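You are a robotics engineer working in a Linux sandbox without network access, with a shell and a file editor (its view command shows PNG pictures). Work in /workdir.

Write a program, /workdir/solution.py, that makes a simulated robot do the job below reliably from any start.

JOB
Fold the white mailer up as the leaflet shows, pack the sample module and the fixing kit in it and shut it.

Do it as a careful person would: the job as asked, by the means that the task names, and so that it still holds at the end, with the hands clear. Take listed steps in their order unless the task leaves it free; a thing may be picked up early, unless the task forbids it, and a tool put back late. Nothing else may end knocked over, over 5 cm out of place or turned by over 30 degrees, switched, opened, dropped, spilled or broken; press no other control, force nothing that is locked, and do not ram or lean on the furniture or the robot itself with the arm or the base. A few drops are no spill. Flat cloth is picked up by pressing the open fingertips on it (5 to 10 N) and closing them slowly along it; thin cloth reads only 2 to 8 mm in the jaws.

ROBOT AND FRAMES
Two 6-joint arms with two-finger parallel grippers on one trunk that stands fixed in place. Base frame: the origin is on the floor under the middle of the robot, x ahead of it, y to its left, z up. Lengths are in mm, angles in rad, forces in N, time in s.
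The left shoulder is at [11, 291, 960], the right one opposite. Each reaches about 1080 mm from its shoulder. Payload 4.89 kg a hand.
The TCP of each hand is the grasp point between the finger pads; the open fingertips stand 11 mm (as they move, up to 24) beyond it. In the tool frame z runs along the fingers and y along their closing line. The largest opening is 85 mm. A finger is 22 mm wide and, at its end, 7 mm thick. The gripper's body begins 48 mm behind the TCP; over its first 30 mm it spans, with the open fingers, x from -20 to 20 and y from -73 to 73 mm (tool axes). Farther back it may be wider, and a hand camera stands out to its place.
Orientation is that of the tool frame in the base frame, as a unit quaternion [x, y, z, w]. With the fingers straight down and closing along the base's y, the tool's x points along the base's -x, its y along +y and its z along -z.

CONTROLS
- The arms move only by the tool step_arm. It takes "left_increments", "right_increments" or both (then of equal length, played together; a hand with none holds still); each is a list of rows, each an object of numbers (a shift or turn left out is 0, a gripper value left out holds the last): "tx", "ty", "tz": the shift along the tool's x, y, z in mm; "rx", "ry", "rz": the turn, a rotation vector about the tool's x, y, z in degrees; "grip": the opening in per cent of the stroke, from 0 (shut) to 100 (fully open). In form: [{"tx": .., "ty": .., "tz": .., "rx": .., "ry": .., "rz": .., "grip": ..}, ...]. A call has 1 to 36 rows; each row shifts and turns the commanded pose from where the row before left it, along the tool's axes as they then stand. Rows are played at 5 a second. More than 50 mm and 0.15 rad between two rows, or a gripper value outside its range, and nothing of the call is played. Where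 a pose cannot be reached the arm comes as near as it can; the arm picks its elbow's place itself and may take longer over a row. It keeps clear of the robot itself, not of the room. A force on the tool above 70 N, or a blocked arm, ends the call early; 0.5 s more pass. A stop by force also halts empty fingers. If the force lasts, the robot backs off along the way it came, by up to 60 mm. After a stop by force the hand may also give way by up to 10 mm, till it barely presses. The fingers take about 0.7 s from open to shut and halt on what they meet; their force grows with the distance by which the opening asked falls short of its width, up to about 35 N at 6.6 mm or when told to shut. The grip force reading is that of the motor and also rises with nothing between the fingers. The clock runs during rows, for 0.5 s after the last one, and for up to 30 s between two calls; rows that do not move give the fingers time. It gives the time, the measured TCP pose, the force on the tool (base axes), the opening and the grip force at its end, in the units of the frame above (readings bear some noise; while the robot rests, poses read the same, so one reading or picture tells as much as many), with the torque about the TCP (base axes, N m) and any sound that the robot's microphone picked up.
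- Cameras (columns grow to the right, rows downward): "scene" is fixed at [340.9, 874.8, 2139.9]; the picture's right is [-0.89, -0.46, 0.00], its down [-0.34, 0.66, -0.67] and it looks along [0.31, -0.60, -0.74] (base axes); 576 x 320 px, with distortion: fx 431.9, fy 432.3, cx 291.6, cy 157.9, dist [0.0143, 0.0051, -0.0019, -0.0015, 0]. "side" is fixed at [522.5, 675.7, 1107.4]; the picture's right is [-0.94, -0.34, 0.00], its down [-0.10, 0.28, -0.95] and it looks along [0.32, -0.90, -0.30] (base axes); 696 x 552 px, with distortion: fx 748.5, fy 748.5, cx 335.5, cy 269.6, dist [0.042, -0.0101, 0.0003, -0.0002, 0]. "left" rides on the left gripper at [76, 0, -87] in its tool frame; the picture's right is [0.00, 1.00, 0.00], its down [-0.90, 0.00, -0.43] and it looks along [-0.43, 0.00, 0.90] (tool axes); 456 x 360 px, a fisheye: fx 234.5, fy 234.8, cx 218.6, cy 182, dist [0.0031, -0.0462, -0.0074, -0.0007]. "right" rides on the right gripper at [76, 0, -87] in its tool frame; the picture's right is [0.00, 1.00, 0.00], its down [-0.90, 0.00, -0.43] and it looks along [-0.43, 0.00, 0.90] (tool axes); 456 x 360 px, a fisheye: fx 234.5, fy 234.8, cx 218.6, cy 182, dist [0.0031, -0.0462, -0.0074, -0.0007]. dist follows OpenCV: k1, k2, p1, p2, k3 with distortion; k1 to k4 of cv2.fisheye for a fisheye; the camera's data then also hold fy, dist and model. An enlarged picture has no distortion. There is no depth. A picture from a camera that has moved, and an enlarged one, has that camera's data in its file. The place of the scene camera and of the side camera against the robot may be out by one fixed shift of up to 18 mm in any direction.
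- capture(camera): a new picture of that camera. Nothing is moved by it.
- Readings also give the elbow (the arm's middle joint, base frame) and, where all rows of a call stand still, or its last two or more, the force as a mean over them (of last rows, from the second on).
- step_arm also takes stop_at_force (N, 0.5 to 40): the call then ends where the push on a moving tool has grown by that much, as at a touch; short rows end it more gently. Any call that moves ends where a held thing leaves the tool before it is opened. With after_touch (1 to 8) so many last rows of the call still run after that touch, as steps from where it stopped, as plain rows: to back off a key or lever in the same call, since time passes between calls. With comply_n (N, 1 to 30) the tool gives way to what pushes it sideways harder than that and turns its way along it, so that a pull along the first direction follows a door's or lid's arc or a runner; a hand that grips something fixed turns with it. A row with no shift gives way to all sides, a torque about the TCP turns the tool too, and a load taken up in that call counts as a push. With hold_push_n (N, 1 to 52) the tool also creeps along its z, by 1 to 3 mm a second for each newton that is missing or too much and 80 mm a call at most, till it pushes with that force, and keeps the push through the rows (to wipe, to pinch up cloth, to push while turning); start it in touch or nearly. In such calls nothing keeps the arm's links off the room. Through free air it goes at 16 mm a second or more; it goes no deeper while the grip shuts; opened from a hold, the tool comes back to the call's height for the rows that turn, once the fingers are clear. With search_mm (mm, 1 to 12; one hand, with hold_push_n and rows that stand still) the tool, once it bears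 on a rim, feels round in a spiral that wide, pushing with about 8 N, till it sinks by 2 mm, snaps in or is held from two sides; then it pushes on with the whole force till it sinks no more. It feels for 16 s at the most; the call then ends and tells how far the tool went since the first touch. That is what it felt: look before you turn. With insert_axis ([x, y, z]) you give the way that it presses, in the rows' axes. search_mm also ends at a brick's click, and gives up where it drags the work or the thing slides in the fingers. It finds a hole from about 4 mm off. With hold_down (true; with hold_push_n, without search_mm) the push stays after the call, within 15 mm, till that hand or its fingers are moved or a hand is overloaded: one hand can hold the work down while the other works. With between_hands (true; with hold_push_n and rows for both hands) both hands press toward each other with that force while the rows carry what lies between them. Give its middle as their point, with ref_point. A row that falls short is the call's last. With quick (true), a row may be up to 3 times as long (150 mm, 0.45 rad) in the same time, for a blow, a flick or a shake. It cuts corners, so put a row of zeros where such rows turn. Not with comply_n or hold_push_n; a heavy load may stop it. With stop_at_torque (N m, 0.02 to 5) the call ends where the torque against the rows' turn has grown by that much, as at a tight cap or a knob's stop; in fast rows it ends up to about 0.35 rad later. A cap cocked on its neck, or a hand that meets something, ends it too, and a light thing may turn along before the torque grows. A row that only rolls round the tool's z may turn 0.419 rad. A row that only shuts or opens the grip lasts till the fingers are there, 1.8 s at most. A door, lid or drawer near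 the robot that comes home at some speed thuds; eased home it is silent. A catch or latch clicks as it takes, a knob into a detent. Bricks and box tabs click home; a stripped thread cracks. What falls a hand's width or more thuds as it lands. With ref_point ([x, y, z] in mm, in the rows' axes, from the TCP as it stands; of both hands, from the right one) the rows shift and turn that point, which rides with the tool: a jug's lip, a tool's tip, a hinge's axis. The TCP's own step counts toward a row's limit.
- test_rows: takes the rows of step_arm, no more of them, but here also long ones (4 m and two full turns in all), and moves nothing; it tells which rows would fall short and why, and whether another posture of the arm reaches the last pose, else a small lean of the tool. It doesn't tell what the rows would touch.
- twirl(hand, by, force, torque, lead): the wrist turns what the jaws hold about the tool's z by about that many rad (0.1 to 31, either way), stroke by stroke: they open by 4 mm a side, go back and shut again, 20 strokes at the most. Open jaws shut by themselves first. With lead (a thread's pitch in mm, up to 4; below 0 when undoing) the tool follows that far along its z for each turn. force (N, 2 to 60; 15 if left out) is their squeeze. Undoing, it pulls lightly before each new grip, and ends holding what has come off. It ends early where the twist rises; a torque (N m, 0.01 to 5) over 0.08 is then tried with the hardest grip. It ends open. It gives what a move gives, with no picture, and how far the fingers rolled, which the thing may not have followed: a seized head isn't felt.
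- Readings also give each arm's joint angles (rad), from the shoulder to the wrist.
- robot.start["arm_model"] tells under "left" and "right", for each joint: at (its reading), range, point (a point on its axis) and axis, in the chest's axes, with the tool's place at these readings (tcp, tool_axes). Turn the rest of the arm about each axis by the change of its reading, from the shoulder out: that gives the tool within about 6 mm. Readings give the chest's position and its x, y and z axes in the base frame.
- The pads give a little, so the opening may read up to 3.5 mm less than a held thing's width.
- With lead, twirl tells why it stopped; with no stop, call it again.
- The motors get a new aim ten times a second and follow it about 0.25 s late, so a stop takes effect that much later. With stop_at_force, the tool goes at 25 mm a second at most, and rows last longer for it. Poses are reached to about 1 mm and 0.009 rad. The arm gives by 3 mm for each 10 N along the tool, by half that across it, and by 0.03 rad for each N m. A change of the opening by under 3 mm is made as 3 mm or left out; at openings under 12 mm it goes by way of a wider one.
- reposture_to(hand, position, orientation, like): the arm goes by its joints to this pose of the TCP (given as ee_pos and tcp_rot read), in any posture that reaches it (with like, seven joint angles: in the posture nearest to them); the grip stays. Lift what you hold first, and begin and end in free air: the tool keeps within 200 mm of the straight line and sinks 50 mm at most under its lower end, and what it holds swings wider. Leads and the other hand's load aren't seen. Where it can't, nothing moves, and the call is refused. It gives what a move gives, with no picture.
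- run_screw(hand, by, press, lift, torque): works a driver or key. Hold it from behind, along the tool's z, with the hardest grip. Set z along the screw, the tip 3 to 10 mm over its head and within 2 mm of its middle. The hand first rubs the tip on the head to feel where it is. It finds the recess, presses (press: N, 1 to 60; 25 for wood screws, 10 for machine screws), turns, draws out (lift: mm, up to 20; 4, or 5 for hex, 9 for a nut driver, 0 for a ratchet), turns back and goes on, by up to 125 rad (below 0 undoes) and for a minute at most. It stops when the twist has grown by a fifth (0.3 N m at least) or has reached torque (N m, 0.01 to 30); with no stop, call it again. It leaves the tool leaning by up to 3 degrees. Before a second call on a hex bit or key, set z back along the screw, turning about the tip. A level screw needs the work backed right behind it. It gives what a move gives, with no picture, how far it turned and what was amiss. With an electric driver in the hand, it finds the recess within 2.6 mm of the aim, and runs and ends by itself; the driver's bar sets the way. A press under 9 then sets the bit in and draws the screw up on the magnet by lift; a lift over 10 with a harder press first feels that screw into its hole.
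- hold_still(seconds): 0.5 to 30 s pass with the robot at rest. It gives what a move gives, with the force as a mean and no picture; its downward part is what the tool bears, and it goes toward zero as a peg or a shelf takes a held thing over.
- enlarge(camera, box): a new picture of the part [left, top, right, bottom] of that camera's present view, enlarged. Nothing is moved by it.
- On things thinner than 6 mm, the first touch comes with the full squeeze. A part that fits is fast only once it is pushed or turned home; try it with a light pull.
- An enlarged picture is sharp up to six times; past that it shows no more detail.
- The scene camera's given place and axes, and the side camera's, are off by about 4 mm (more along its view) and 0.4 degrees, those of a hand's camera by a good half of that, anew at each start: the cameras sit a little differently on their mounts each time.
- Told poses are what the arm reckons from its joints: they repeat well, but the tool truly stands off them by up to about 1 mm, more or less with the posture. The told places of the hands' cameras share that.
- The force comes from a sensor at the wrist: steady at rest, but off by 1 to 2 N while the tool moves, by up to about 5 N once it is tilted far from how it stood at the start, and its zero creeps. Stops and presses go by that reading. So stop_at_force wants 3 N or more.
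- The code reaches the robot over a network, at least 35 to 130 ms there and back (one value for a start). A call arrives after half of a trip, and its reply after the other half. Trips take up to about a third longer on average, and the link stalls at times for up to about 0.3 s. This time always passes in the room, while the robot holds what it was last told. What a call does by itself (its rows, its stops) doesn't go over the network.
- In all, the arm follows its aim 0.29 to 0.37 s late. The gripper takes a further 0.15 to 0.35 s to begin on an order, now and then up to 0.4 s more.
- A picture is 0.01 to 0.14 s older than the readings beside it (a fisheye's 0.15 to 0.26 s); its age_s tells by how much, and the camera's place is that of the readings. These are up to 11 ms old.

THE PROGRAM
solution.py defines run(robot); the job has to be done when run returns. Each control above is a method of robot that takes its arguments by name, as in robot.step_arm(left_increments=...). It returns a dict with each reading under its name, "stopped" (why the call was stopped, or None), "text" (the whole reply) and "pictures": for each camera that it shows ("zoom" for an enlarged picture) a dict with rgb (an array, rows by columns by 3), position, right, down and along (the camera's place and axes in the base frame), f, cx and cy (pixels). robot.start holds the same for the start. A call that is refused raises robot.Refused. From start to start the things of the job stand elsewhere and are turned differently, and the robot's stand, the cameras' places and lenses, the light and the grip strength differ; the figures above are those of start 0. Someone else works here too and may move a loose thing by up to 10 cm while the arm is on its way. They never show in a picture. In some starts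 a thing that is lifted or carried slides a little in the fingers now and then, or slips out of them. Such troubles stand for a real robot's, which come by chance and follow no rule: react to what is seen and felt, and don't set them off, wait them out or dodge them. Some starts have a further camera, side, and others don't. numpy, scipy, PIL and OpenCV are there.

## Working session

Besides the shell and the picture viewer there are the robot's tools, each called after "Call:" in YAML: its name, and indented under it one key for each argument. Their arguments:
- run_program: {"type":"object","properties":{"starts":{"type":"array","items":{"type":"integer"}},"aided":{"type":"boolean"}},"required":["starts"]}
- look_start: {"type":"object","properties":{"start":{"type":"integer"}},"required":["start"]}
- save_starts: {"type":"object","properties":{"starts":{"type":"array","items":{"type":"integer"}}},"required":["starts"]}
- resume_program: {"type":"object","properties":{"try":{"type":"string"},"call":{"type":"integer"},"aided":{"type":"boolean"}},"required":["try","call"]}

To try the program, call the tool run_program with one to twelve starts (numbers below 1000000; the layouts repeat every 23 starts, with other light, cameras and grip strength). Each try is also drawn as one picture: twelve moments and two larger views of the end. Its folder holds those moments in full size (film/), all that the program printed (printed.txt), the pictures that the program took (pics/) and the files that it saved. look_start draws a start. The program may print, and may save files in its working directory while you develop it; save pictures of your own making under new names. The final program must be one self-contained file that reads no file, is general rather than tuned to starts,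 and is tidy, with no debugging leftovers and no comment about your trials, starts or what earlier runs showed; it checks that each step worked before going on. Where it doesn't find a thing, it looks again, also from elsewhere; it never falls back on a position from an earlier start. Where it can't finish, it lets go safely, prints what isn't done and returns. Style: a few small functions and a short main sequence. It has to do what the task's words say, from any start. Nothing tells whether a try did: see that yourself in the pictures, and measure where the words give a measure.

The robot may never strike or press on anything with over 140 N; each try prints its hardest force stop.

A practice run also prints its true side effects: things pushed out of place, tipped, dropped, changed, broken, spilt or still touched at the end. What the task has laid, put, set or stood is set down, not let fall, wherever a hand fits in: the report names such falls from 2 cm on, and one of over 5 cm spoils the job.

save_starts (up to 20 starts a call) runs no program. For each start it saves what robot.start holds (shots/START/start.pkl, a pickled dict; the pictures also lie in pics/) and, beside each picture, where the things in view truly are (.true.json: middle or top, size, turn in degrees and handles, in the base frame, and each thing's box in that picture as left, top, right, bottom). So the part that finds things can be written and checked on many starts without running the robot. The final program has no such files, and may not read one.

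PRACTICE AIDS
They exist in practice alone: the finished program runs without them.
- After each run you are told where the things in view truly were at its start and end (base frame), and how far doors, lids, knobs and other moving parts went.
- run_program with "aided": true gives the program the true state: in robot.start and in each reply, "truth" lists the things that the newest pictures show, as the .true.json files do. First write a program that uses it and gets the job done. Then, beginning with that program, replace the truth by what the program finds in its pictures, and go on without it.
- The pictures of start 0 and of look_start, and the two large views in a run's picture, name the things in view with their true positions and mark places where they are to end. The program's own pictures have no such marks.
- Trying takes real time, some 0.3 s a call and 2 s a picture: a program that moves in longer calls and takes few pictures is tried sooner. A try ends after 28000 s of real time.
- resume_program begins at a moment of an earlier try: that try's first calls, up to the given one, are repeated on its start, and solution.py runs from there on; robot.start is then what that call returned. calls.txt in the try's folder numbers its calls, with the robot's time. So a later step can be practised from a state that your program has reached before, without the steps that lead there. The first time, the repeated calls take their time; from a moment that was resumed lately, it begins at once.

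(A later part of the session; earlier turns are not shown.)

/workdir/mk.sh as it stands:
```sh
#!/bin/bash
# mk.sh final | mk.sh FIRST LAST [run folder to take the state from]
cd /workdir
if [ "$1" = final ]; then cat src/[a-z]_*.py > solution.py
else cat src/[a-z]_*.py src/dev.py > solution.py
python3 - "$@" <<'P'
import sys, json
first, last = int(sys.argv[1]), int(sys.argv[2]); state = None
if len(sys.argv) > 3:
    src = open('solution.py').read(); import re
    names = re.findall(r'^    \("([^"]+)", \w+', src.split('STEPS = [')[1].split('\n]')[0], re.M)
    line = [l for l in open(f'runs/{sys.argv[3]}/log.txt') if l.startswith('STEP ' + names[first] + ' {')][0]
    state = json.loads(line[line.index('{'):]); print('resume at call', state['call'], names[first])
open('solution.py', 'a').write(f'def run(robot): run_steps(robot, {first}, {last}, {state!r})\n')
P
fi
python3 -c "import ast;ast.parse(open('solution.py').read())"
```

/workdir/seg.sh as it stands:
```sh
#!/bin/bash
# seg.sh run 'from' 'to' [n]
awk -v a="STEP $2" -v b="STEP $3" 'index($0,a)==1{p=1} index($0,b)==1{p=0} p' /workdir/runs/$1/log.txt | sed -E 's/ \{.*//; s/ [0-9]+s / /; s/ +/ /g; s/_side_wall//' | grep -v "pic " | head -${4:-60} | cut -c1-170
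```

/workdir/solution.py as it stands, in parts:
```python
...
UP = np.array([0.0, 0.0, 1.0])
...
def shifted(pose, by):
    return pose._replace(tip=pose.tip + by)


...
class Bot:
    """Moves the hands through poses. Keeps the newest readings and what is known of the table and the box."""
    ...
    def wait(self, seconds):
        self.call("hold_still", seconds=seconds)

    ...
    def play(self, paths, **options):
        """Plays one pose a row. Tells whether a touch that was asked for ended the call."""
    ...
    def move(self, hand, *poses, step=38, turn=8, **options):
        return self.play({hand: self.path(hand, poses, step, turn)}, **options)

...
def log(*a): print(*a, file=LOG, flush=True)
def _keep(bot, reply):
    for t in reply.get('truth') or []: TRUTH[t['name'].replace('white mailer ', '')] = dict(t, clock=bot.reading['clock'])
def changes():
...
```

Call:
run_program:
  starts: [46,49,56,59,63,68]
  aided: true

```text
start 46: the program ran to its end; ended at 526 s after 285 calls; force stops 0; side effects: sp box front is still touched; picture: runs/043_start46/film.png
truly, at the start (base frame, mm): white mailer middle [773.0, -132.0, 741.0], turned -105.0 degrees; sample module middle [839.0, 191.0, 752.0], turned 164.0 degrees; white mailer inside top [777.0, -133.0, 743.0], turned -105.0 degrees; fixing kit middle [821.0, -525.0, 749.0], turned -15.0 degrees; white mailer left front ear middle [723.0, 6.0, 741.0], turned to -0.0 degrees (shut 90.0, open 0.0); white mailer front wall middle [690.0, -108.0, 741.0], turned to 0.0 degrees (shut 90.0, open 0.0); white mailer left inner wall middle [827.0, 63.0, 741.0], turned to 0.0 degrees (shut 90.0, open 0.0); white mailer left wall top middle [818.0, 29.0, 741.0], turned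 to 0.0 degrees (shut 90.0, open 0.0)
truly, at the end (base frame, mm): white mailer middle [706.0, -60.0, 742.0], turned -90.0 degrees; sample module middle [794.0, 282.0, 752.0], turned -180.0 degrees; white mailer inside top [710.0, -60.0, 743.0], turned -90.0 degrees; fixing kit middle [795.0, -623.0, 749.0], turned -1.0 degrees; white mailer front wall middle [651.0, -60.0, 774.0], turned to 89.4 degrees (shut 90.0, open 0.0); white mailer left front ear middle [676.0, 36.0, 773.0], turned to 87.0 degrees (shut 90.0, open 0.0); white mailer left outer wall middle [706.0, 64.0, 763.0], turned to 39.5 degrees (shut 90.0, open 0.0); white mailer left back ear middle [741.0, 38.0, 776.0], turned to 82.7 degrees (shut 90.0, open 0.0); white mailer left wall top middle [706.0, 91.0, 785.0], turned to 1.1 degrees (shut 90.0, open 0.0); white mailer back wall middle [765.0, -60.0, 774.0], turned to 81.3 degrees (shut 90.0, open 0.0); white mailer left inner wall middle [706.0, 118.0, 809.0], turned to 1.1 degrees (shut 90.0, open 0.0); white mailer right front ear middle [675.0, -156.0, 773.0], turned to 87.2 degrees (shut 90.0, open 0.0); white mailer lid middle [794.0, -60.0, 852.0], turned to -18.4 degrees (shut 90.0, open 0.0); white mailer left lid wing middle [794.0, 51.0, 852.0], turned to 0.4 degrees (shut 90.0, open 0.0); white mailer right back ear middle [741.0, -157.0, 776.0], turned to 84.1 degrees (shut 90.0, open 0.0); white mailer right inner wall middle [706.0, -171.0, 812.0], turned to 64.9 degrees (shut 90.0, open 0.0)
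truly, parts that move: white mailer left front ear turns from 90 (shut) to 0 (open) degrees: -0 at the start, -13.5 to 171.3 on the way, 87 at the end; white mailer front wall turns from 90 (shut) to 0 (open) degrees: 0 at the start, 0 to 141.5 on the way, 89.4 at the end; white mailer left inner wall turns from 90 (shut) to 0 (open) degrees: 0 at the start, 0 to 6 on the way, 1.1 at the end; white mailer left wall top turns from 90 (shut) to 0 (open) degrees: 0 at the start, 0 to 6.9 on the way, 1.1 at the end; white mailer right front ear turns from 90 (shut) to 0 (open) degrees: -0 at the start, -13.5 to 171.2 on the way, 87.2 at the end; white mailer right wall top turns from 90 (shut) to 0 (open) degrees: 0 at the start, 0 to 75 on the way, 39.5 at the end; white mailer right inner wall turns from 90 (shut) to 0 (open) degrees: 0 at the start, 0 to 112.8 on the way, 64.9 at the end; white mailer right outer wall turns from 90 (shut) to 0 (open) degrees: -0 at the start, -2.2 to 90.4 on the way, 50.2 at the end
#238 Trouble with locking the right wall: the side wall's tabs did not click home
#260 Trouble with locking the right wall: the side wall's tabs did not click home
#282 Trouble with locking the right wall: the side wall's tabs did not click home
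#285 GAVE UP at locking the right wall

start 49: the program ran to its end; ended at 524 s after 284 calls; force stops 0; side effects: sp box front is still touched; picture: runs/043_start49/film.png
truly, at the start (base frame, mm): white mailer middle [811.0, -299.0, 741.0], turned -44.0 degrees; sample module middle [891.0, 26.0, 752.0], turned -71.0 degrees; white mailer inside top [814.0, -297.0, 743.0], turned -44.0 degrees; fixing kit middle [809.0, -572.0, 749.0], turned 79.0 degrees; white mailer left inner wall middle [665.0, -160.0, 741.0], turned to -0.0 degrees (shut 90.0, open 0.0); white mailer left wall top middle [690.0, -184.0, 741.0], turned to -0.0 degrees (shut 90.0, open 0.0); white mailer left lid wing middle [849.0, -99.0, 741.0], turned to 0.0 degrees (shut 90.0, open 0.0); white mailer left back ear middle [784.0, -156.0, 741.0], turned to 0.0 degrees (shut 90.0, open 0.0); white mailer left outer wall middle [716.0, -209.0, 741.0], turned to -0.0 degrees (shut 90.0, open 0.0); white mailer left front ear middle [667.0, -279.0, 741.0], turned to -0.0 degrees (shut 90.0, open 0.0); white mailer front wall middle [752.0, -362.0, 741.0], turned to 0.0 degrees (shut 90.0, open 0.0)
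truly, at the end (base frame, mm): white mailer middle [756.0, -60.0, 742.0], turned -90.0 degrees; sample module middle [841.0, 281.0, 752.0], turned 0.0 degrees; white mailer inside top [760.0, -60.0, 744.0], turned -90.0 degrees; fixing kit middle [839.0, -624.0, 749.0], turned 0.0 degrees; white mailer front wall middle [702.0, -60.0, 775.0], turned to 89.2 degrees (shut 90.0, open 0.0); white mailer left front ear middle [726.0, 37.0, 774.0], turned to 84.3 degrees (shut 90.0, open 0.0); white mailer left outer wall middle [756.0, 64.0, 763.0], turned to 39.6 degrees (shut 90.0, open 0.0); white mailer left back ear middle [792.0, 37.0, 776.0], turned to 85.3 degrees (shut 90.0, open 0.0); white mailer left wall top middle [757.0, 91.0, 786.0], turned to 1.1 degrees (shut 90.0, open 0.0); white mailer back wall middle [815.0, -60.0, 774.0], turned to 81.4 degrees (shut 90.0, open 0.0); white mailer left inner wall middle [757.0, 117.0, 809.0], turned to 1.1 degrees (shut 90.0, open 0.0); white mailer right front ear middle [726.0, -156.0, 774.0], turned to 86.8 degrees (shut 90.0, open 0.0); white mailer lid middle [842.0, -60.0, 854.0], turned to -14.9 degrees (shut 90.0, open 0.0); white mailer left lid wing middle [842.0, 51.0, 854.0], turned to 0.0 degrees (shut 90.0, open 0.0); white mailer right back ear middle [792.0, -158.0, 776.0], turned to 82.5 degrees (shut 90.0, open 0.0); white mailer right inner wall middle [757.0, -176.0, 812.0], turned to 65.9 degrees (shut 90.0, open 0.0)
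truly, parts that move: white mailer left inner wall turns from 90 (shut) to 0 (open) degrees: -0 at the start, -0 to 6.4 on the way, 1.1 at the end; white mailer left wall top turns from 90 (shut) to 0 (open) degrees: -0 at the start, -0 to 7.1 on the way, 1.1 at the end; white mailer left lid wing turns from 90 (shut) to 0 (open) degrees: 0 at the start, 0 to 0 on the way, 0 at the end; white mailer left back ear turns from 90 (shut) to 0 (open) degrees: 0 at the start, -23.4 to 167.1 on the way, 85.3 at the end; white mailer left outer wall turns from 90 (shut) to 0 (open) degrees: -0 at the start, -0.5 to 90.4 on the way, 39.6 at the end; white mailer left front ear turns from 90 (shut) to 0 (open) degrees: -0 at the start, -20.4 to 163.8 on the way, 84.3 at the end; white mailer front wall turns from 90 (shut) to 0 (open) degrees: 0 at the start, 0 to 143.9 on the way, 89.2 at the end; white mailer back wall turns from 90 (shut) to 0 (open) degrees: -0 at the start, -0 to 146.3 on the way, 81.4 at the end
#234 Trouble with locking the right wall: the side wall's tabs did not click home
#257 Trouble with locking the right wall: the side wall's tabs did not click home
#281 Trouble with locking the right wall: the side wall's tabs did not click home
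#284 GAVE UP at locking the right wall

start 56: the program ran to its end; ended at 525 s after 279 calls; force stops 0; side effects: sp box front is still touched; picture: runs/043_start56/film.png
truly, at the start (base frame, mm): white mailer middle [789.0, -268.0, 741.0], turned -159.0 degrees; sample module middle [710.0, 47.0, 752.0], turned -87.0 degrees; white mailer inside top [790.0, -271.0, 743.0], turned -159.0 degrees; fixing kit middle [733.0, -574.0, 749.0], turned -141.0 degrees; white mailer right lid wing middle [747.0, -468.0, 741.0], turned to 0.0 degrees (shut 90.0, open 0.0); white mailer right inner wall middle [600.0, -340.0, 741.0], turned to -0.0 degrees (shut 90.0, open 0.0); white mailer right back ear middle [709.0, -390.0, 741.0], turned to 0.0 degrees (shut 90.0, open 0.0); white mailer right wall top middle [633.0, -328.0, 741.0], turned to -0.0 degrees (shut 90.0, open 0.0); white mailer right outer wall middle [667.0, -315.0, 741.0], turned to -0.0 degrees (shut 90.0, open 0.0); white mailer right front ear middle [648.0, -231.0, 741.0], turned to -0.0 degrees (shut 90.0, open 0.0); white mailer front wall middle [758.0, -187.0, 741.0], turned to 0.0 degrees (shut 90.0, open 0.0); white mailer lid middle [851.0, -428.0, 741.0], turned to -0.0 degrees (shut 90.0, open 0.0); white mailer back wall middle [820.0, -348.0, 741.0], turned to -0.0 degrees (shut 90.0, open 0.0); white mailer tuck flap middle [880.0, -503.0, 741.0], turned to -0.0 degrees (shut 90.0, open 0.0); white mailer left front ear middle [869.0, -145.0, 741.0], turned to -0.0 degrees (shut 90.0, open 0.0)
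truly, at the end (base frame, mm): white mailer middle [707.0, -60.0, 743.0], turned -90.0 degrees; sample module middle [792.0, 282.0, 752.0], turned 0.0 degrees; white mailer inside top [711.0, -60.0, 744.0], turned -90.0 degrees; fixing kit middle [792.0, -624.0, 749.0], turned -180.0 degrees; white mailer front wall middle [653.0, -60.0, 775.0], turned to 89.4 degrees (shut 90.0, open 0.0); white mailer left front ear middle [677.0, 36.0, 775.0], turned to 87.2 degrees (shut 90.0, open 0.0); white mailer left outer wall middle [707.0, 64.0, 765.0], turned to 40.6 degrees (shut 90.0, open 0.0); white mailer left back ear middle [742.0, 38.0, 777.0], turned to 84.1 degrees (shut 90.0, open 0.0); white mailer left wall top middle [707.0, 91.0, 788.0], turned to 1.1 degrees (shut 90.0, open 0.0); white mailer back wall middle [766.0, -60.0, 774.0], turned to 81.8 degrees (shut 90.0, open 0.0); white mailer left inner wall middle [707.0, 116.0, 812.0], turned to 1.1 degrees (shut 90.0, open 0.0); white mailer right front ear middle [677.0, -158.0, 774.0], turned to 81.8 degrees (shut 90.0, open 0.0); white mailer lid middle [795.0, -60.0, 853.0], turned to -18.1 degrees (shut 90.0, open 0.0); white mailer right back ear middle [742.0, -157.0, 776.0], turned to 83.6 degrees (shut 90.0, open 0.0); white mailer left lid wing middle [795.0, 51.0, 853.0], turned to 0.1 degrees (shut 90.0, open 0.0); white mailer right outer wall middle [707.0, -188.0, 755.0], turned to 24.4 degrees (shut 90.0, open 0.0)
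truly, parts that move: white mailer right lid wing turns from 90 (shut) to 0 (open) degrees: 0 at the start, -0.5 to 0.1 on the way, 0 at the end; white mailer right inner wall turns from 90 (shut) to 0 (open) degrees: -0 at the start, -0 to 114.9 on the way, 28.6 at the end; white mailer right back ear turns from 90 (shut) to 0 (open) degrees: 0 at the start, -29 to 166.5 on the way, 83.6 at the end; white mailer right wall top turns from 90 (shut) to 0 (open) degrees: -0 at the start, -0.1 to 104.1 on the way, 57.6 at the end; white mailer right outer wall turns from 90 (shut) to 0 (open) degrees: -0 at the start, -0.6 to 90.4 on the way, 24.4 at the end; white mailer right front ear turns from 90 (shut) to 0 (open) degrees: -0 at the start, -19.8 to 163.8 on the way, 81.8 at the end; white mailer front wall turns from 90 (shut) to 0 (open) degrees: 0 at the start, 0 to 143.7 on the way, 89.4 at the end; white mailer lid turns from 90 (shut) to 0 (open) degrees: -0 at the start, -40.2 to 10.7 on the way, -18.1 at the end
#233 Trouble with locking the right wall: the side wall's tabs did not click home
#255 Trouble with locking the right wall: the side wall's tabs did not click home
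#276 Trouble with locking the right wall: the side wall's tabs did not click home
#279 GAVE UP at locking the right wall

start 59: the program ran to its end; ended at 588 s after 314 calls; force stops 0; side effects: sp box front is still touched; picture: runs/043_start59/film.png
truly, at the start (base frame, mm): white mailer middle [779.0, -307.0, 741.0], turned -9.0 degrees; sample module middle [716.0, 166.0, 752.0], turned 96.0 degrees; white mailer inside top [780.0, -303.0, 743.0], turned -9.0 degrees; fixing kit middle [717.0, -532.0, 749.0], turned -8.0 degrees; white mailer left inner wall middle [580.0, -275.0, 741.0], turned to -0.0 degrees (shut 90.0, open 0.0); white mailer left front ear middle [649.0, -372.0, 741.0], turned to -0.0 degrees (shut 90.0, open 0.0); white mailer left wall top middle [615.0, -281.0, 741.0], turned to -0.0 degrees (shut 90.0, open 0.0); white mailer left outer wall middle [650.0, -286.0, 741.0], turned to -0.0 degrees (shut 90.0, open 0.0); white mailer left back ear middle [675.0, -204.0, 741.0], turned to 0.0 degrees (shut 90.0, open 0.0); white mailer front wall middle [766.0, -392.0, 741.0], turned to 0.0 degrees (shut 90.0, open 0.0); white mailer left lid wing middle [697.0, -120.0, 741.0], turned to 0.0 degrees (shut 90.0, open 0.0); white mailer back wall middle [793.0, -221.0, 741.0], turned to -0.0 degrees (shut 90.0, open 0.0); white mailer tuck flap middle [819.0, -57.0, 741.0], turned to -0.0 degrees (shut 90.0, open 0.0); white mailer lid middle [806.0, -137.0, 741.0], turned to -0.0 degrees (shut 90.0, open 0.0); white mailer right front ear middle [883.0, -409.0, 741.0], turned to -0.0 degrees (shut 90.0, open 0.0)
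truly, at the end (base frame, mm): white mailer middle [711.0, -55.0, 742.0], turned -90.0 degrees; sample module middle [793.0, 282.0, 752.0], turned 180.0 degrees; white mailer inside top [715.0, -55.0, 743.0], turned -90.0 degrees; fixing kit middle [795.0, -621.0, 749.0], turned 0.0 degrees; white mailer front wall middle [656.0, -55.0, 774.0], turned to 89.4 degrees (shut 90.0, open 0.0); white mailer left front ear middle [680.0, 41.0, 773.0], turned to 87.1 degrees (shut 90.0, open 0.0); white mailer left outer wall middle [711.0, 68.0, 763.0], turned to 40.2 degrees (shut 90.0, open 0.0); white mailer left back ear middle [748.0, 42.0, 777.0], turned to 84.9 degrees (shut 90.0, open 0.0); white mailer left wall top middle [711.0, 95.0, 786.0], turned to 1.0 degrees (shut 90.0, open 0.0); white mailer back wall middle [771.0, -55.0, 773.0], turned to 78.4 degrees (shut 90.0, open 0.0); white mailer right front ear middle [680.0, -151.0, 773.0], turned to 87.1 degrees (shut 90.0, open 0.0); white mailer left inner wall middle [711.0, 121.0, 810.0], turned to 1.0 degrees (shut 90.0, open 0.0); white mailer right back ear middle [748.0, -153.0, 777.0], turned to 84.1 degrees (shut 90.0, open 0.0); white mailer lid middle [805.0, -55.0, 850.0], turned to -19.6 degrees (shut 90.0, open 0.0); white mailer right outer wall middle [711.0, -179.0, 763.0], turned to 40.2 degrees (shut 90.0, open 0.0); white mailer left lid wing middle [805.0, 56.0, 850.0], turned to 0.0 degrees (shut 90.0, open 0.0)
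truly, parts that move: white mailer left inner wall turns from 90 (shut) to 0 (open) degrees: -0 at the start, -0.1 to 6.5 on the way, 1 at the end; white mailer left front ear turns from 90 (shut) to 0 (open) degrees: -0 at the start, -24 to 170.6 on the way, 87.1 at the end; white mailer left wall top turns from 90 (shut) to 0 (open) degrees: -0 at the start, -0.1 to 7.4 on the way, 1 at the end; white mailer left outer wall turns from 90 (shut) to 0 (open) degrees: -0 at the start, -0 to 90.8 on the way, 40.2 at the end; white mailer left back ear turns from 90 (shut) to 0 (open) degrees: 0 at the start, -33.5 to 166.6 on the way, 84.9 at the end; white mailer front wall turns from 90 (shut) to 0 (open) degrees: 0 at the start, 0 to 145.2 on the way, 89.4 at the end; white mailer left lid wing turns from 90 (shut) to 0 (open) degrees: 0 at the start, 0 to 0 on the way, 0 at the end; white mailer back wall turns from 90 (shut) to 0 (open) degrees: -0 at the start, -0 to 149.7 on the way, 78.4 at the end
#27 Trouble with putting the sample module aside: row 1 steps farther than a row can; nothing moved
#28 Drawing the left hand back: the left hand did not get to where it was sent
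#44 Trouble with putting the sample module aside: the sample module has slipped from the fingers
#229 Trouble with raising the right wall: the side wall has not risen
#268 Trouble with locking the right wall: the side wall's tabs did not click home
#290 Trouble with locking the right wall: the side wall's tabs did not click home
#311 Trouble with locking the right wall: the side wall's tabs did not click home
#314 GAVE UP at locking the right wall

start 63: the program ran to its end; ended at 640 s after 360 calls; force stops 0; side effects: none; picture: runs/043_start63/film.png
truly, at the start (base frame, mm): white mailer middle [769.0, -137.0, 741.0], turned -152.0 degrees; sample module middle [712.0, 162.0, 752.0], turned 145.0 degrees; white mailer inside top [771.0, -140.0, 743.0], turned -152.0 degrees; fixing kit middle [739.0, -482.0, 749.0], turned -42.0 degrees; white mailer right inner wall middle [590.0, -231.0, 741.0], turned to -0.0 degrees (shut 90.0, open 0.0); white mailer right wall top middle [621.0, -214.0, 741.0], turned to -0.0 degrees (shut 90.0, open 0.0); white mailer right outer wall middle [653.0, -198.0, 741.0], turned to -0.0 degrees (shut 90.0, open 0.0); white mailer right back ear middle [704.0, -267.0, 741.0], turned to 0.0 degrees (shut 90.0, open 0.0); white mailer right lid wing middle [751.0, -340.0, 741.0], turned to 0.0 degrees (shut 90.0, open 0.0); white mailer right front ear middle [624.0, -117.0, 741.0], turned to -0.0 degrees (shut 90.0, open 0.0); white mailer front wall middle [729.0, -60.0, 741.0], turned to 0.0 degrees (shut 90.0, open 0.0); white mailer back wall middle [810.0, -214.0, 741.0], turned to -0.0 degrees (shut 90.0, open 0.0); white mailer lid middle [849.0, -289.0, 741.0], turned to -0.0 degrees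 (shut 90.0, open 0.0); white mailer left front ear middle [835.0, -6.0, 741.0], turned to -0.0 degrees (shut 90.0, open 0.0); white mailer tuck flap middle [887.0, -360.0, 741.0], turned to -0.0 degrees (shut 90.0, open 0.0)
truly, at the end (base frame, mm): white mailer middle [723.0, -60.0, 741.0], turned -89.0 degrees; sample module middle [719.0, -58.0, 755.0], turned 91.0 degrees; white mailer inside top [727.0, -60.0, 743.0], turned -89.0 degrees; fixing kit middle [724.0, -60.0, 776.0], turned 91.0 degrees; white mailer left wall top middle [721.0, 35.0, 807.0], turned to 89.6 degrees (shut 90.0, open 0.0); white mailer right wall top middle [724.0, -155.0, 806.0], turned to 92.9 degrees (shut 90.0, open 0.0); white mailer left front ear middle [691.0, 35.0, 773.0], turned to 89.5 degrees (shut 90.0, open 0.0); white mailer right front ear middle [694.0, -155.0, 773.0], turned to 89.5 degrees (shut 90.0, open 0.0); white mailer left outer wall middle [721.0, 39.0, 774.0], turned to 89.6 degrees (shut 90.0, open 0.0); white mailer right outer wall middle [724.0, -158.0, 774.0], turned to 89.6 degrees (shut 90.0, open 0.0); white mailer left lid wing middle [722.0, 28.0, 781.0], turned to 89.1 degrees (shut 90.0, open 0.0); white mailer left inner wall middle [721.0, 32.0, 775.0], turned to 89.8 degrees (shut 90.0, open 0.0); white mailer right lid wing middle [725.0, -147.0, 781.0], turned to 89.1 degrees (shut 90.0, open 0.0); white mailer right inner wall middle [724.0, -151.0, 774.0], turned to 86.5 degrees (shut 90.0, open 0.0); white mailer left back ear middle [751.0, 36.0, 772.0], turned to 89.5 degrees (shut 90.0, open 0.0); white mailer right back ear middle [754.0, -154.0, 772.0], turned to 89.5 degrees (shut 90.0, open 0.0)
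truly, parts that move: white mailer right inner wall turns from 90 (shut) to 0 (open) degrees: -0 at the start, -0 to 110.3 on the way, 86.5 at the end; white mailer right wall top turns from 90 (shut) to 0 (open) degrees: -0 at the start, -0 to 96 on the way, 92.9 at the end; white mailer right outer wall turns from 90 (shut) to 0 (open) degrees: -0 at the start, -2.1 to 90.5 on the way, 89.6 at the end; white mailer right back ear turns from 90 (shut) to 0 (open) degrees: 0 at the start, -49.6 to 169.9 on the way, 89.5 at the end; white mailer right lid wing turns from 90 (shut) to 0 (open) degrees: 0 at the start, -0.7 to 162.7 on the way, 89.1 at the end; white mailer right front ear turns from 90 (shut) to 0 (open) degrees: -0 at the start, -20.2 to 167.3 on the way, 89.5 at the end; white mailer front wall turns from 90 (shut) to 0 (open) degrees: 0 at the start, 0 to 143.8 on the way, 89.2 at the end; white mailer back wall turns from 90 (shut) to 0 (open) degrees: -0 at the start, -0 to 153.8 on the way, 91.1 at the end
#360 END F=89 B=91 L=91 T=89 lo=90 lt=90 li=90 ro=90 rt=93 ri=86 lfe=90 rfe=90 lbe=90 rbe=90 lw=89 rw=89 box(723,-60,741;-89,0) mod(719,-58,755;91,0) kit(724,-60,776;91,0)

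start 68: the program ran to its end; ended at 523 s after 279 calls; force stops 0; side effects: sp box front is still touched; picture: runs/043_start68/film.png
truly, at the start (base frame, mm): white mailer middle [852.0, -341.0, 741.0], turned 39.0 degrees; sample module middle [889.0, 206.0, 752.0], turned -161.0 degrees; white mailer inside top [850.0, -338.0, 743.0], turned 39.0 degrees; fixing kit middle [705.0, -621.0, 749.0], turned -3.0 degrees; white mailer left inner wall middle [696.0, -469.0, 741.0], turned to 0.0 degrees (shut 90.0, open 0.0); white mailer left wall top middle [723.0, -447.0, 741.0], turned to 0.0 degrees (shut 90.0, open 0.0); white mailer tuck flap middle [692.0, -146.0, 741.0], turned to -0.0 degrees (shut 90.0, open 0.0); white mailer left outer wall middle [751.0, -424.0, 741.0], turned to -0.0 degrees (shut 90.0, open 0.0); white mailer left back ear middle [706.0, -351.0, 741.0], turned to 0.0 degrees (shut 90.0, open 0.0); white mailer left front ear middle [814.0, -482.0, 741.0], turned to -0.0 degrees (shut 90.0, open 0.0); white mailer right lid wing middle [829.0, -138.0, 741.0], turned to 0.0 degrees (shut 90.0, open 0.0); white mailer lid middle [744.0, -208.0, 741.0], turned to -0.0 degrees (shut 90.0, open 0.0); white mailer left lid wing middle [658.0, -279.0, 741.0], turned to 0.0 degrees (shut 90.0, open 0.0); white mailer back wall middle [797.0, -274.0, 741.0], turned to -0.0 degrees (shut 90.0, open 0.0); white mailer right back ear middle [890.0, -200.0, 741.0], turned to 0.0 degrees (shut 90.0, open 0.0); white mailer front wall middle [907.0, -408.0, 741.0], turned to 0.0 degrees (shut 90.0, open 0.0)
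truly, at the end (base frame, mm): white mailer middle [708.0, -59.0, 742.0], turned -90.0 degrees; sample module middle [795.0, 281.0, 752.0], turned 180.0 degrees; white mailer inside top [712.0, -59.0, 744.0], turned -90.0 degrees; fixing kit middle [794.0, -622.0, 749.0], turned 0.0 degrees; white mailer front wall middle [654.0, -59.0, 775.0], turned to 89.9 degrees (shut 90.0, open 0.0); white mailer left front ear middle [679.0, 38.0, 774.0], turned to 85.7 degrees (shut 90.0, open 0.0); white mailer left outer wall middle [709.0, 64.0, 765.0], turned to 41.3 degrees (shut 90.0, open 0.0); white mailer left back ear middle [742.0, 37.0, 777.0], turned to 86.2 degrees (shut 90.0, open 0.0); white mailer left wall top middle [709.0, 91.0, 789.0], turned to 1.1 degrees (shut 90.0, open 0.0); white mailer back wall middle [766.0, -59.0, 775.0], turned to 84.0 degrees (shut 90.0, open 0.0); white mailer left inner wall middle [709.0, 116.0, 813.0], turned to 1.1 degrees (shut 90.0, open 0.0); white mailer right front ear middle [678.0, -155.0, 773.0], turned to 86.4 degrees (shut 90.0, open 0.0); white mailer lid middle [791.0, -60.0, 854.0], turned to -19.0 degrees (shut 90.0, open 0.0); white mailer right back ear middle [742.0, -156.0, 775.0], turned to 84.3 degrees (shut 90.0, open 0.0); white mailer left lid wing middle [792.0, 51.0, 855.0], turned to 0.0 degrees (shut 90.0, open 0.0); white mailer right inner wall middle [708.0, -180.0, 806.0], turned to 64.5 degrees (shut 90.0, open 0.0)
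truly, parts that move: white mailer left inner wall turns from 90 (shut) to 0 (open) degrees: 0 at the start, 0 to 6.6 on the way, 1.1 at the end; white mailer left wall top turns from 90 (shut) to 0 (open) degrees: 0 at the start, 0 to 8 on the way, 1.1 at the end; white mailer tuck flap turns from 90 (shut) to 0 (open) degrees: -0 at the start, -3.8 to 0.8 on the way, -1.3 at the end; white mailer left outer wall turns from 90 (shut) to 0 (open) degrees: -0 at the start, -0.1 to 91.3 on the way, 41.3 at the end; white mailer left back ear turns from 90 (shut) to 0 (open) degrees: 0 at the start, -34.8 to 169 on the way, 86.2 at the end; white mailer left front ear turns from 90 (shut) to 0 (open) degrees: -0 at the start, -19.8 to 167.7 on the way, 85.7 at the end; white mailer right lid wing turns from 90 (shut) to 0 (open) degrees: 0 at the start, -0.6 to 0.2 on the way, 0.1 at the end; white mailer lid turns from 90 (shut) to 0 (open) degrees: -0 at the start, -42.2 to 14.7 on the way, -19 at the end
#233 Trouble with locking the right wall: the side wall's tabs did not click home
#254 Trouble with locking the right wall: the side wall's tabs did not click home
#276 Trouble with locking the right wall: the side wall's tabs did not click home
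#279 GAVE UP at locking the right wall
```

```bash
cd /workdir; for s in 46 49 63; do echo == $s; ./seg.sh 043_start$s "standing the back" "zz" 31 | cut -c1-150; done
```

```text
== 46
STEP standing the back wall upright
#212 hold_for:724 l F=0,-1,0 w=2.9 z=15 
#213 hold_for:730 r F=0,0,-1 w=0.0 z=170 
#214 lean_lid_back:748 r F=-2,0,-1 w=84.8 z=130 
#215 lean_lid_back:749 r F=-1,-1,-1 w=84.8 z=121 
#216 lean_lid_back:750 r F=-1,0,-1 w=3.2 z=121 B=81 
#217 lean_lid_back:752 r F=1,-3,-1 w=3.2 z=112 B=88 L=-41 
#219 lean_lid_back:754 r F=-1,-1,-1 w=2.9 z=127 B=91 L=-16 lo=40 lbe=87 rbe=87 
#220 lean_lid_back:756 r F=0,0,-1 w=0.0 z=170 B=83 lbe=83 rbe=84 
STEP locking the right wall
#221 hold_for:724 l F=0,1,1 w=2.9 z=16 F=90 B=81 
#222 hold_for:730 r F=0,0,-1 w=0.0 z=170 
#223 roll:812 r F=0,0,-1 w=0.0 z=55 
#224 roll:813 r F=0,0,-1 w=48.0 z=89 ro=77 rt=3 rbe=86 
#225 roll:814 r F=0,-2,1 w=48.0 z=84 ro=90 rt=42 ri=13 rfe=90 rbe=90 
#226 roll:815 r F=0,1,2 w=48.3 z=37 rt=63 ri=68 
#227 roll:816 r F=0,2,2 w=30.4 z=16 ro=89 rt=75 ri=83 
#228 roll:817 r F=1,1,-1 w=17.3 z=19 rt=73 ri=98 
#229 roll:818 r F=0,3,-1 w=11.5 z=23 rt=67 ri=110 STOP stopped in row 4 (right hand): the held thing left the tool; stopped in row 4 (right hand): the
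#230 roll:818 r F=1,2,0 w=11.5 z=22 
#231 roll:819 r F=0,1,0 w=9.1 z=22 ri=113 
#232 roll:820 r F=-2,1,9 w=9.1 z=21 
#233 roll:821 r F=0,1,0 w=30.4 z=22 rt=63 ri=101 
#234 roll:823 r F=0,1,0 w=30.4 z=95 ro=51 rt=39 ri=65 rfe=87 rbe=84 
#235 roll:824 r F=0,1,0 w=0.0 z=95 
#236 roll:825 r F=1,1,0 w=0.0 z=72 ro=49 rt=43 ri=73 
#237 roll:826 r F=-5,2,21 w=0.0 z=68 ri=76 rbe=89 
#238 roll:827 r F=1,0,0 w=0.0 z=140 rt=40 ri=65 rbe=84 
PRINT Trouble with locking the right wall: the side wall's tabs did not click home
#239 withdraw:229 r F=0,0,0 w=0.0 z=144 L=-18 
#240 withdraw:230 r F=1,1,0 w=0.0 z=269 
== 49
STEP standing the back wall upright
#209 hold_for:724 l F=0,0,0 w=2.8 z=16 
#210 hold_for:730 r F=0,-1,0 w=0.0 z=169 
#211 lean_lid_back:748 r F=0,-2,-1 w=84.8 z=129 
#212 lean_lid_back:749 r F=1,-1,-2 w=84.8 z=121 
#213 lean_lid_back:750 r F=1,-2,-1 w=3.2 z=120 B=80 L=-18 
#214 lean_lid_back:752 r F=3,-4,-1 w=3.2 z=110 B=88 L=-42 ro=40 
#216 lean_lid_back:754 r F=1,-2,-2 w=2.8 z=126 B=91 L=-17 lbe=87 rbe=87 
#217 lean_lid_back:756 r F=0,-2,-1 w=0.0 z=169 B=80 lbe=85 rbe=82 
STEP locking the right wall
#218 hold_for:724 l F=0,0,1 w=2.8 z=16 F=89 B=78 lo=40 
#219 hold_for:730 r F=0,-2,0 w=0.0 z=169 
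#220 roll:812 r F=-1,-2,0 w=0.0 z=54 L=-16 
#221 roll:813 r F=0,-2,-1 w=48.8 z=88 ro=78 rt=3 rbe=86 
#222 roll:814 r F=-1,-3,2 w=48.8 z=83 ro=90 rt=42 ri=16 rfe=90 rbe=91 
#223 roll:815 r F=0,-1,3 w=48.8 z=37 rt=70 ri=60 lfe=85 rbe=95 
#224 roll:816 r F=-2,-1,2 w=32.0 z=15 rt=64 ri=93 rbe=91 
#225 roll:817 r F=0,-2,-2 w=18.0 z=18 rt=59 ri=110 
#226 roll:818 r F=0,0,-2 w=13.2 z=21 ri=117 box(756,-61,744;-90,1) 
#227 roll:819 r F=1,-3,-3 w=9.6 z=21 ri=120 
#228 roll:820 r F=0,-4,0 w=9.2 z=18 B=80 box(757,-59,742;-90,0) 
#229 roll:821 r F=-1,0,0 w=30.0 z=22 rt=53 ri=109 box(756,-61,743;-90,1) 
#230 roll:823 r F=-1,0,1 w=29.6 z=95 ro=51 rt=36 ri=70 rfe=88 rbe=83 
#231 roll:824 r F=-1,0,1 w=0.0 z=95 
#232 roll:825 r F=-1,0,2 w=0.0 z=73 ro=50 rt=39 ri=78 
#233 roll:826 r F=-6,2,21 w=0.0 z=70 ro=51 rt=36 ri=81 rbe=88 box(756,-60,741;-90,0) 
#234 roll:827 r F=-1,0,1 w=0.0 z=140 ri=70 rbe=82 
PRINT Trouble with locking the right wall: the side wall's tabs did not click home
#235 withdraw:229 r F=0,-1,1 w=0.0 z=144 
#236 withdraw:230 r F=0,0,1 w=0.0 z=270 
#237 withdraw:231 r F=0,-1,0 w=0.0 z=289 
== 63
STEP standing the back wall upright
#196 hold_for:724 l F=0,0,2 w=2.8 z=15 
#197 hold_for:730 r F=0,0,-1 w=0.0 z=169 
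#198 lean_lid_back:748 r F=0,0,-2 w=85.2 z=129 
#199 lean_lid_back:749 r F=0,0,-2 w=85.2 z=121 
#200 lean_lid_back:750 r F=0,1,-1 w=2.8 z=121 B=80 
#201 lean_lid_back:752 r F=2,-2,-1 w=3.2 z=111 B=87 L=-41 
#203 lean_lid_back:754 r F=0,1,0 w=3.2 z=126 B=90 L=-16 lo=39 lbe=85 
#204 lean_lid_back:756 r F=0,0,-1 w=0.0 z=169 B=87 lbe=83 
STEP locking the right wall
#205 hold_for:724 l F=0,0,1 w=2.8 z=15 F=90 B=84 L=-17 
#206 hold_for:730 r F=0,0,0 w=0.0 z=169 
#207 roll:812 r F=0,0,-1 w=0.0 z=54 
#208 roll:813 r F=0,-1,-1 w=47.6 z=89 ro=78 rt=3 rfe=89 
#209 roll:814 r F=0,-1,1 w=47.6 z=83 ro=90 rt=46 ri=12 rbe=90 
#210 roll:815 r F=0,0,3 w=48.0 z=37 rt=94 ri=33 
#211 roll:816 r F=0,-1,3 w=31.6 z=16 rt=96 ri=59 
#212 roll:817 r F=0,2,1 w=21.6 z=20 rt=87 ri=79 
#213 roll:818 r F=1,0,-1 w=15.2 z=22 rt=73 ri=100 
#214 roll:819 r F=1,-3,-2 w=9.2 z=22 rt=70 ri=110 box(707,-60,742;-90,0) 
#215 roll:820 r F=3,-2,5 w=9.2 z=21 
#216 roll:821 r F=0,0,1 w=30.4 z=23 rt=76 ri=104 
#217 roll:823 r F=0,0,0 w=30.4 z=96 
#218 roll:824 r F=0,0,0 w=0.0 z=95 
#219 roll:825 r F=0,0,0 w=0.0 z=73 
#220 roll:826 r F=-6,0,22 w=0.0 z=67 B=88 rt=95 ri=86 heard: click, click
#221 roll:827 r F=0,0,0 w=0.0 z=139 
STEP locking the left wall
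#222 take_front_wall:688 r F=0,0,0 w=60.0 z=76 
#223 take_front_wall:689 r F=0,1,0 w=60.0 z=22 
#224 take_front_wall:690 r F=-1,0,0 w=2.8 z=15 
```

```bash
cd /workdir && for s in 46 49 56 59 63 68; do echo == $s; grep -E "raise_back_wall|raise_front" runs/043_start$s/log.txt | grep -E "B=|L=" | cut -c1-130 | sed 's/raise_//'; ./seg.sh 043_start$s "leaning the lid" "raising the left" 70 | grep -oE "STEP.*|\b[BLF]=-?[0-9]+ " | tr '\n' ' '; echo; done
```

```text
== 46
#103 156s back_wall:605 r F=-1,0,1 w=0.0 z=90 B=121 L=9  
#105 163s back_wall:607 r F=-7,-12,23 w=0.0 z=36 B=143 L=4 ro=-2 lbe=-9 rbe=-9 box(658,21,741;165,0)  
#106 169s back_wall:608  B=149 lbe=-30 rbe=-30  
#107 173s back_wall:609 r F=0,0,-1 w=0.0 z=47 B=87 lbe=-13 rbe=-13 box(659,27,741;164,0)  
#133 219s front_wall:652 r F=-7,-2,8 w=0.0 z=31 F=140 B=81 lfe=-10 rfe=-10 box(662,-68,741;-111,0)  
STEP leaning the lid back B=88  L=-42  B=92  L=-17  B=83  STEP folding the right ears in B=82  B=70  STEP folding the left ears in B=73  
== 49
#100 154s back_wall:605 l F=0,1,1 w=0.0 z=90 B=118 L=17  
#102 161s back_wall:607 l F=-4,8,17 w=0.0 z=36 B=142 L=10 lbe=-8 rbe=-8 box(714,-134,741;23,0)  
#103 167s back_wall:608  B=146 lbe=-23 rbe=-23  
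#104 171s back_wall:609 l F=1,-1,0 w=0.0 z=47 B=86 lbe=-9 rbe=-9 box(717,-141,742;23,0)  
STEP leaning the lid back B=81  L=8  B=92  L=-46  L=-18  B=80  STEP folding the right ears in L=-16  B=78  B=71  STEP folding the left ears in B=69  
== 56
#99 149s back_wall:605 r F=-1,-1,1 w=0.0 z=89 B=120 L=11  
#101 156s back_wall:607 r F=-4,-7,24 w=0.0 z=37 B=143 L=5 lbe=-10 rbe=-10 box(669,-141,741;160,0)  
#102 163s back_wall:608  B=149 lbe=-29 rbe=-29  
#103 167s back_wall:609 r F=3,0,1 w=0.0 z=47 B=87 lbe=-13 rbe=-13 box(670,-137,742;160,0)  
STEP leaning the lid back B=81  B=86  L=-40  B=90  L=-15  B=84  STEP folding the right ears in B=69  STEP folding the left ears in B=72  
== 59
#121 181s back_wall:605 l F=-2,2,3 w=0.0 z=90 B=119 L=17 T=-2  
#123 188s back_wall:607 l F=-10,10,24 w=0.0 z=38 B=144 L=14 lbe=-10 rbe=-10 box(686,-162,741;41,0)  
#124 195s back_wall:608  B=150 lbe=-34 rbe=-34  
#125 199s back_wall:609 l F=0,-2,-4 w=0.0 z=47 B=90 lbe=-15 rbe=-15 box(689,-166,741;42,0)  
STEP leaning the lid back L=7  B=90  L=-44  B=92  L=-18  B=84  STEP folding the right ears in B=82  B=72  STEP folding the left ears in 
== 63
#87 125s back_wall:605 r F=-1,-1,1 w=0.0 z=89 B=122 L=11  
#89 132s back_wall:607 r F=-12,-13,29 w=0.0 z=38 B=145 L=6 ro=-2 lbe=-13 rbe=-13  
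#90 139s back_wall:608  B=154 lbe=-50 rbe=-50  
#91 143s back_wall:609 r F=0,1,-1 w=0.0 z=47 B=91 lbe=-23 rbe=-23 box(662,-53,741;163,0)  
STEP leaning the lid back B=81  B=87  L=-41  B=91  L=-16  B=85  STEP folding the right ears in B=84  B=75  STEP folding the left ears in B=72  
== 68
#98 150s back_wall:605 l F=-2,1,2 w=0.0 z=89 B=120 L=15  
#100 158s back_wall:607 l F=-8,13,24 w=0.0 z=37 B=143 L=9 lbe=-10 rbe=-10 box(675,-164,741;20,0)  
#101 164s back_wall:608  B=150 lbe=-35 rbe=-35  
#102 168s back_wall:609 l F=-3,2,4 w=0.0 z=47 B=89 lbe=-15 rbe=-15 box(676,-168,742;20,0)  
STEP leaning the lid back B=80  B=88  L=-42  B=91  L=-16  B=83  STEP folding the right ears in B=73  STEP folding the left ears in 
```

```bash
cd /workdir && sed -n '/STEP raising the back wall/,/STEP setting/p' runs/043_start49/log.txt | tail -48 | cut -c1-140 | grep -v "pic "
./mk.sh 0 99 >/dev/null; cat >> solution.py <<'E'
def run(robot):
    bot = Bot(robot); _keep(bot, robot.start); hand='left'
    for f in (22, 30, 38, 46, 52):
        for k in range(2):
            bot.play({hand: [bot.aim[hand]] * 15}, hold_push_n=f, hold_down=True)
            log('FORCE', f)
    bot.move(hand, shifted(bot.aim[hand], 20*UP), step=4)
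    bot.move(hand, shifted(bot.aim[hand], 140*UP), step=10)
    bot.wait(2); SHOWN.clear(); log(changes())
E
```

```text
#95 140s hold_down:562 r F=-6,-1,20 w=0.0 z=9   
   FIT FLAT n=1 (709,-122;22) share=0.99 err 2.2,1.8,0.2
#98 145s scoop:590 l F=1,-1,0 w=0.0 z=-22   
#99 148s scoop:591 l F=0,-1,0 w=0.0 z=-20   
#100 154s raise_back_wall:605 l F=0,1,1 w=0.0 z=90 B=118 L=17  
#101 158s let_up:568 r F=-1,-1,0 w=0.0 z=282 L=14  
#102 161s raise_back_wall:607 l F=-4,8,17 w=0.0 z=36 B=142 L=10 lbe=-8 rbe=-8 box(714,-134,741;23,0)  
#103 167s raise_back_wall:608  B=146 lbe=-23 rbe=-23  
#104 171s raise_back_wall:609 l F=1,-1,0 w=0.0 z=47 B=86 lbe=-9 rbe=-9 box(717,-141,742;23,0)  
#105 175s raise_back_wall:610 l F=0,0,0 w=0.0 z=289   
   FIT BACK_UP n=2 (717,-138;23) share=0.97 err 0.3,2.5,0.3
   CLEAR [28.6 38.9 49.2]
STEP raising the front wall {"call": 108, "edge": 640.0, "ends": [-830.0, 370.0], "errors": [[-0.01, 0.86, 0.12, -0.43, 0.68, -0.14, 0.4], [
   FIT BACK_UP n=2 (717,-139;23) share=0.99 err 0.1,2.4,0.3
#112 181s carry_by_lid:622 l F=1,0,0 w=80.8 z=252   
   FIT BACK_UP n=1 (717,-138;23) share=0.97 err -0.1,2.5,0.5
#115 185s carry_by_lid:624 l F=0,-1,1 w=80.8 z=191   
#116 187s carry_by_lid:625 l F=0,0,0 w=2.8 z=191 B=83 T=-2 box(719,-146,742;23,0)  
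#117 190s carry_by_lid:627 l F=-1,-1,-1 w=2.8 z=226 B=77 T=-0 box(701,-70,747;-65,5)  
#118 192s carry_by_lid:628 l F=4,-3,8 w=3.6 z=199 B=69 L=56 T=-11 lo=3 lbe=-5 box(703,-68,761;-66,20)  
#119 193s carry_by_lid:629 l F=0,0,0 w=70.0 z=194 L=26 T=1 lo=0 rbe=-7 box(700,-70,741;-66,0)  
#120 196s carry_by_lid:630 l F=-1,-1,1 w=0.0 z=289   
   FIT BACK_UP n=2 (700,-69;-65) share=1.00 err -0.3,0.9,0.6
#124 201s hold_down:561 r F=0,-2,0 w=0.0 z=14 B=72 box(697,-60,741;-64,0)  
#125 203s hold_down:562 r F=-7,-1,20 w=0.0 z=7   
   FIT BACK_UP n=1 (699,-61;-63) share=1.00 err 1.6,-0.8,0.8
#128 208s scoop:590 l F=0,1,-1 w=0.0 z=-16   
#129 210s scoop:591 l F=-3,1,-1 w=0.0 z=-16 F=7  
#130 217s raise_front_wall:652 l F=-9,2,8 w=0.0 z=34 F=143 lfe=-15 rfe=-15 box(701,-56,741;-66,0)  
#131 222s raise_front_wall:653  lfe=-20 rfe=-20  
#132 226s raise_front_wall:654 l F=0,2,-1 w=0.0 z=42 F=83 lfe=-8 rfe=-8  
#133 227s raise_front_wall:655 l F=1,2,-2 w=0.0 z=76   
#134 231s let_up:568 r F=-1,-2,1 w=0.0 z=284   
#135 234s raise_front_wall:657 l F=0,0,0 w=0.0 z=288   
   FIT ENDS_UP n=2 (701,-56;-66) share=1.00 err 0.0,0.3,-0.2
   CLEAR [ 3.4 10.7 18.3]
STEP setting the box square {"call": 138, "edge": 640.0, "ends": [-830.0, 370.0], "errors": [[-0.01, 0.86, 0.12, -0.43, 0.68, -0.14, 0.4], [
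```

Call:
resume_program:
  try: "043_start49"
  call: 102
  aided: true

```text
start 49: the program crashed; ended at 203 s after 12 calls; force stops 0; side effects: none; picture: runs/044_start49/film.png
truly, at the start (base frame, mm): white mailer middle [811.0, -299.0, 741.0], turned -44.0 degrees; sample module middle [891.0, 26.0, 752.0], turned -71.0 degrees; white mailer inside top [814.0, -297.0, 743.0], turned -44.0 degrees; fixing kit middle [809.0, -572.0, 749.0], turned 79.0 degrees; white mailer left inner wall middle [665.0, -160.0, 741.0], turned to -0.0 degrees (shut 90.0, open 0.0); white mailer left wall top middle [690.0, -184.0, 741.0], turned to -0.0 degrees (shut 90.0, open 0.0); white mailer left lid wing middle [849.0, -99.0, 741.0], turned to 0.0 degrees (shut 90.0, open 0.0); white mailer left back ear middle [784.0, -156.0, 741.0], turned to 0.0 degrees (shut 90.0, open 0.0); white mailer left outer wall middle [716.0, -209.0, 741.0], turned to -0.0 degrees (shut 90.0, open 0.0); white mailer left front ear middle [667.0, -279.0, 741.0], turned to -0.0 degrees (shut 90.0, open 0.0); white mailer front wall middle [752.0, -362.0, 741.0], turned to 0.0 degrees (shut 90.0, open 0.0)
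truly, at the end (base frame, mm): white mailer middle [718.0, -147.0, 742.0], turned 24.0 degrees; sample module middle [841.0, 281.0, 752.0], turned 0.0 degrees; white mailer inside top [717.0, -143.0, 743.0], turned 24.0 degrees; fixing kit middle [839.0, -624.0, 749.0], turned 0.0 degrees; white mailer tuck flap middle [725.0, -163.0, 926.0], turned to -0.7 degrees (shut 90.0, open 0.0); white mailer lid middle [712.0, -132.0, 852.0], turned to 10.0 degrees (shut 90.0, open 0.0); white mailer left lid wing middle [611.0, -178.0, 852.0], turned to 0.0 degrees (shut 90.0, open 0.0); white mailer right lid wing middle [813.0, -87.0, 852.0], turned to 0.0 degrees (shut 90.0, open 0.0); white mailer back wall middle [699.0, -105.0, 773.0], turned to 104.4 degrees (shut 90.0, open 0.0); white mailer left back ear middle [591.0, -136.0, 776.0], turned to -45.2 degrees (shut 90.0, open 0.0); white mailer right back ear middle [794.0, -44.0, 776.0], turned to -45.2 degrees (shut 90.0, open 0.0); white mailer front wall middle [754.0, -226.0, 742.0], turned to 0.8 degrees (shut 90.0, open 0.0); white mailer left outer wall middle [599.0, -201.0, 741.0], turned to -0.1 degrees (shut 90.0, open 0.0); white mailer right outer wall middle [838.0, -93.0, 741.0], turned to 0.0 degrees (shut 90.0, open 0.0); white mailer left front ear middle [645.0, -274.0, 742.0], turned to 0.0 degrees (shut 90.0, open 0.0); white mailer left wall top middle [566.0, -216.0, 741.0], turned to -0.0 degrees (shut 90.0, open 0.0)
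truly, parts that move: white mailer left inner wall turns from 90 (shut) to 0 (open) degrees: -0 at the start, -0 to -0 on the way, -0 at the end; white mailer left wall top turns from 90 (shut) to 0 (open) degrees: -0 at the start, -0 to -0 on the way, -0 at the end; white mailer left lid wing turns from 90 (shut) to 0 (open) degrees: 0 at the start, 0 to 0 on the way, 0 at the end; white mailer left back ear turns from 90 (shut) to 0 (open) degrees: 0 at the start, -78.8 to 0 on the way, -45.2 at the end; white mailer left outer wall turns from 90 (shut) to 0 (open) degrees: -0 at the start, -0.5 to 0.1 on the way, -0.1 at the end; white mailer left front ear turns from 90 (shut) to 0 (open) degrees: -0 at the start, -0 to -0 on the way, 0 at the end; white mailer front wall turns from 90 (shut) to 0 (open) degrees: 0 at the start, 0 to 1.3 on the way, 0.8 at the end; white mailer back wall turns from 90 (shut) to 0 (open) degrees: -0 at the start, -0 to 164.9 on the way, 104.4 at the end
Traceback (most recent call last):
  File "solution.py", line 1178, in run
    bot.move(hand, shifted(bot.aim[hand], 140*UP), step=10)
    ~~~~~~~~^^^^^^^^^^^^^^^^^^^^^^^^^^^^^^^^^^^^^^^^^^^^^^^
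  File "solution.py", line 205, in move
    return self.play({hand: self.path(hand, poses, step, turn)}, **options)
           ~~~~~~~~~^^^^^^^^^^^^^^^^^^^^^^^^^^^^^^^^^^^^^^^^^^^^^^^^^^^^^^^
  File "solution.py", line 178, in play
    self.follow(hand, stopped or "hold_push_n" in options)
    ~~~~~~~~~~~^^^^^^^^^^^^^^^^^^^^^^^^^^^^^^^^^^^^^^^^^^^
  File "solution.py", line 196, in follow
    require(interrupted or off <= 20, f"the {hand} hand did not get to where it was sent")
    ~~~~~~~^^^^^^^^^^^^^^^^^^^^^^^^^^^^^^^^^^^^^^^^^^^^^^^^^^^^^^^^^^^^^^^^^^^^^^^^^^^^^^^
  File "solution.py", line 35, in require
    raise Trouble(complaint)
<run_path>.Trouble: the left hand did not get to where it was sent
```

```bash
cd /workdir && cat runs/$(ls runs | tail -1)/log.txt | cut -c1-200
```

```text
#1 164s run:1175 l F=0,1,20 w=0.0 z=29 B=149 L=10 lbe=-30 rbe=-30 box(714,-135,741;23,0) mod(841,281,752;0,0) kit(839,-624,749;0,0)  
FORCE 22
#2 168s run:1175 l F=1,-1,17 w=0.0 z=23 B=155 lbe=-52 rbe=-52  
FORCE 22
#3 172s run:1175 l F=0,-3,29 w=0.0 z=17 B=163 lbe=-79 rbe=-79  
FORCE 30
#4 176s run:1175 l F=-2,0,32 w=0.0 z=16   
FORCE 30
#5 179s run:1175 l F=-1,1,36 w=0.0 z=16   
FORCE 38
#6 183s run:1175 l F=-5,2,38 w=0.0 z=16   
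FORCE 38
#7 187s run:1175 l F=-6,2,49 w=0.0 z=15   
FORCE 46
#8 190s run:1175 l F=-4,2,44 w=0.0 z=15 B=164  
FORCE 46
#9 194s run:1175 l F=-6,3,47 w=0.0 z=15   
FORCE 52
#10 198s run:1175 l F=-4,2,45 w=0.0 z=14   
FORCE 52
#11 200s run:1177 l F=2,0,19 w=0.0 z=17 B=162  
#12 203s run:1178 l F=0,0,-1 w=0.0 z=146 B=104 lbe=-45 rbe=-45 box(718,-147,742;24,0)  
```

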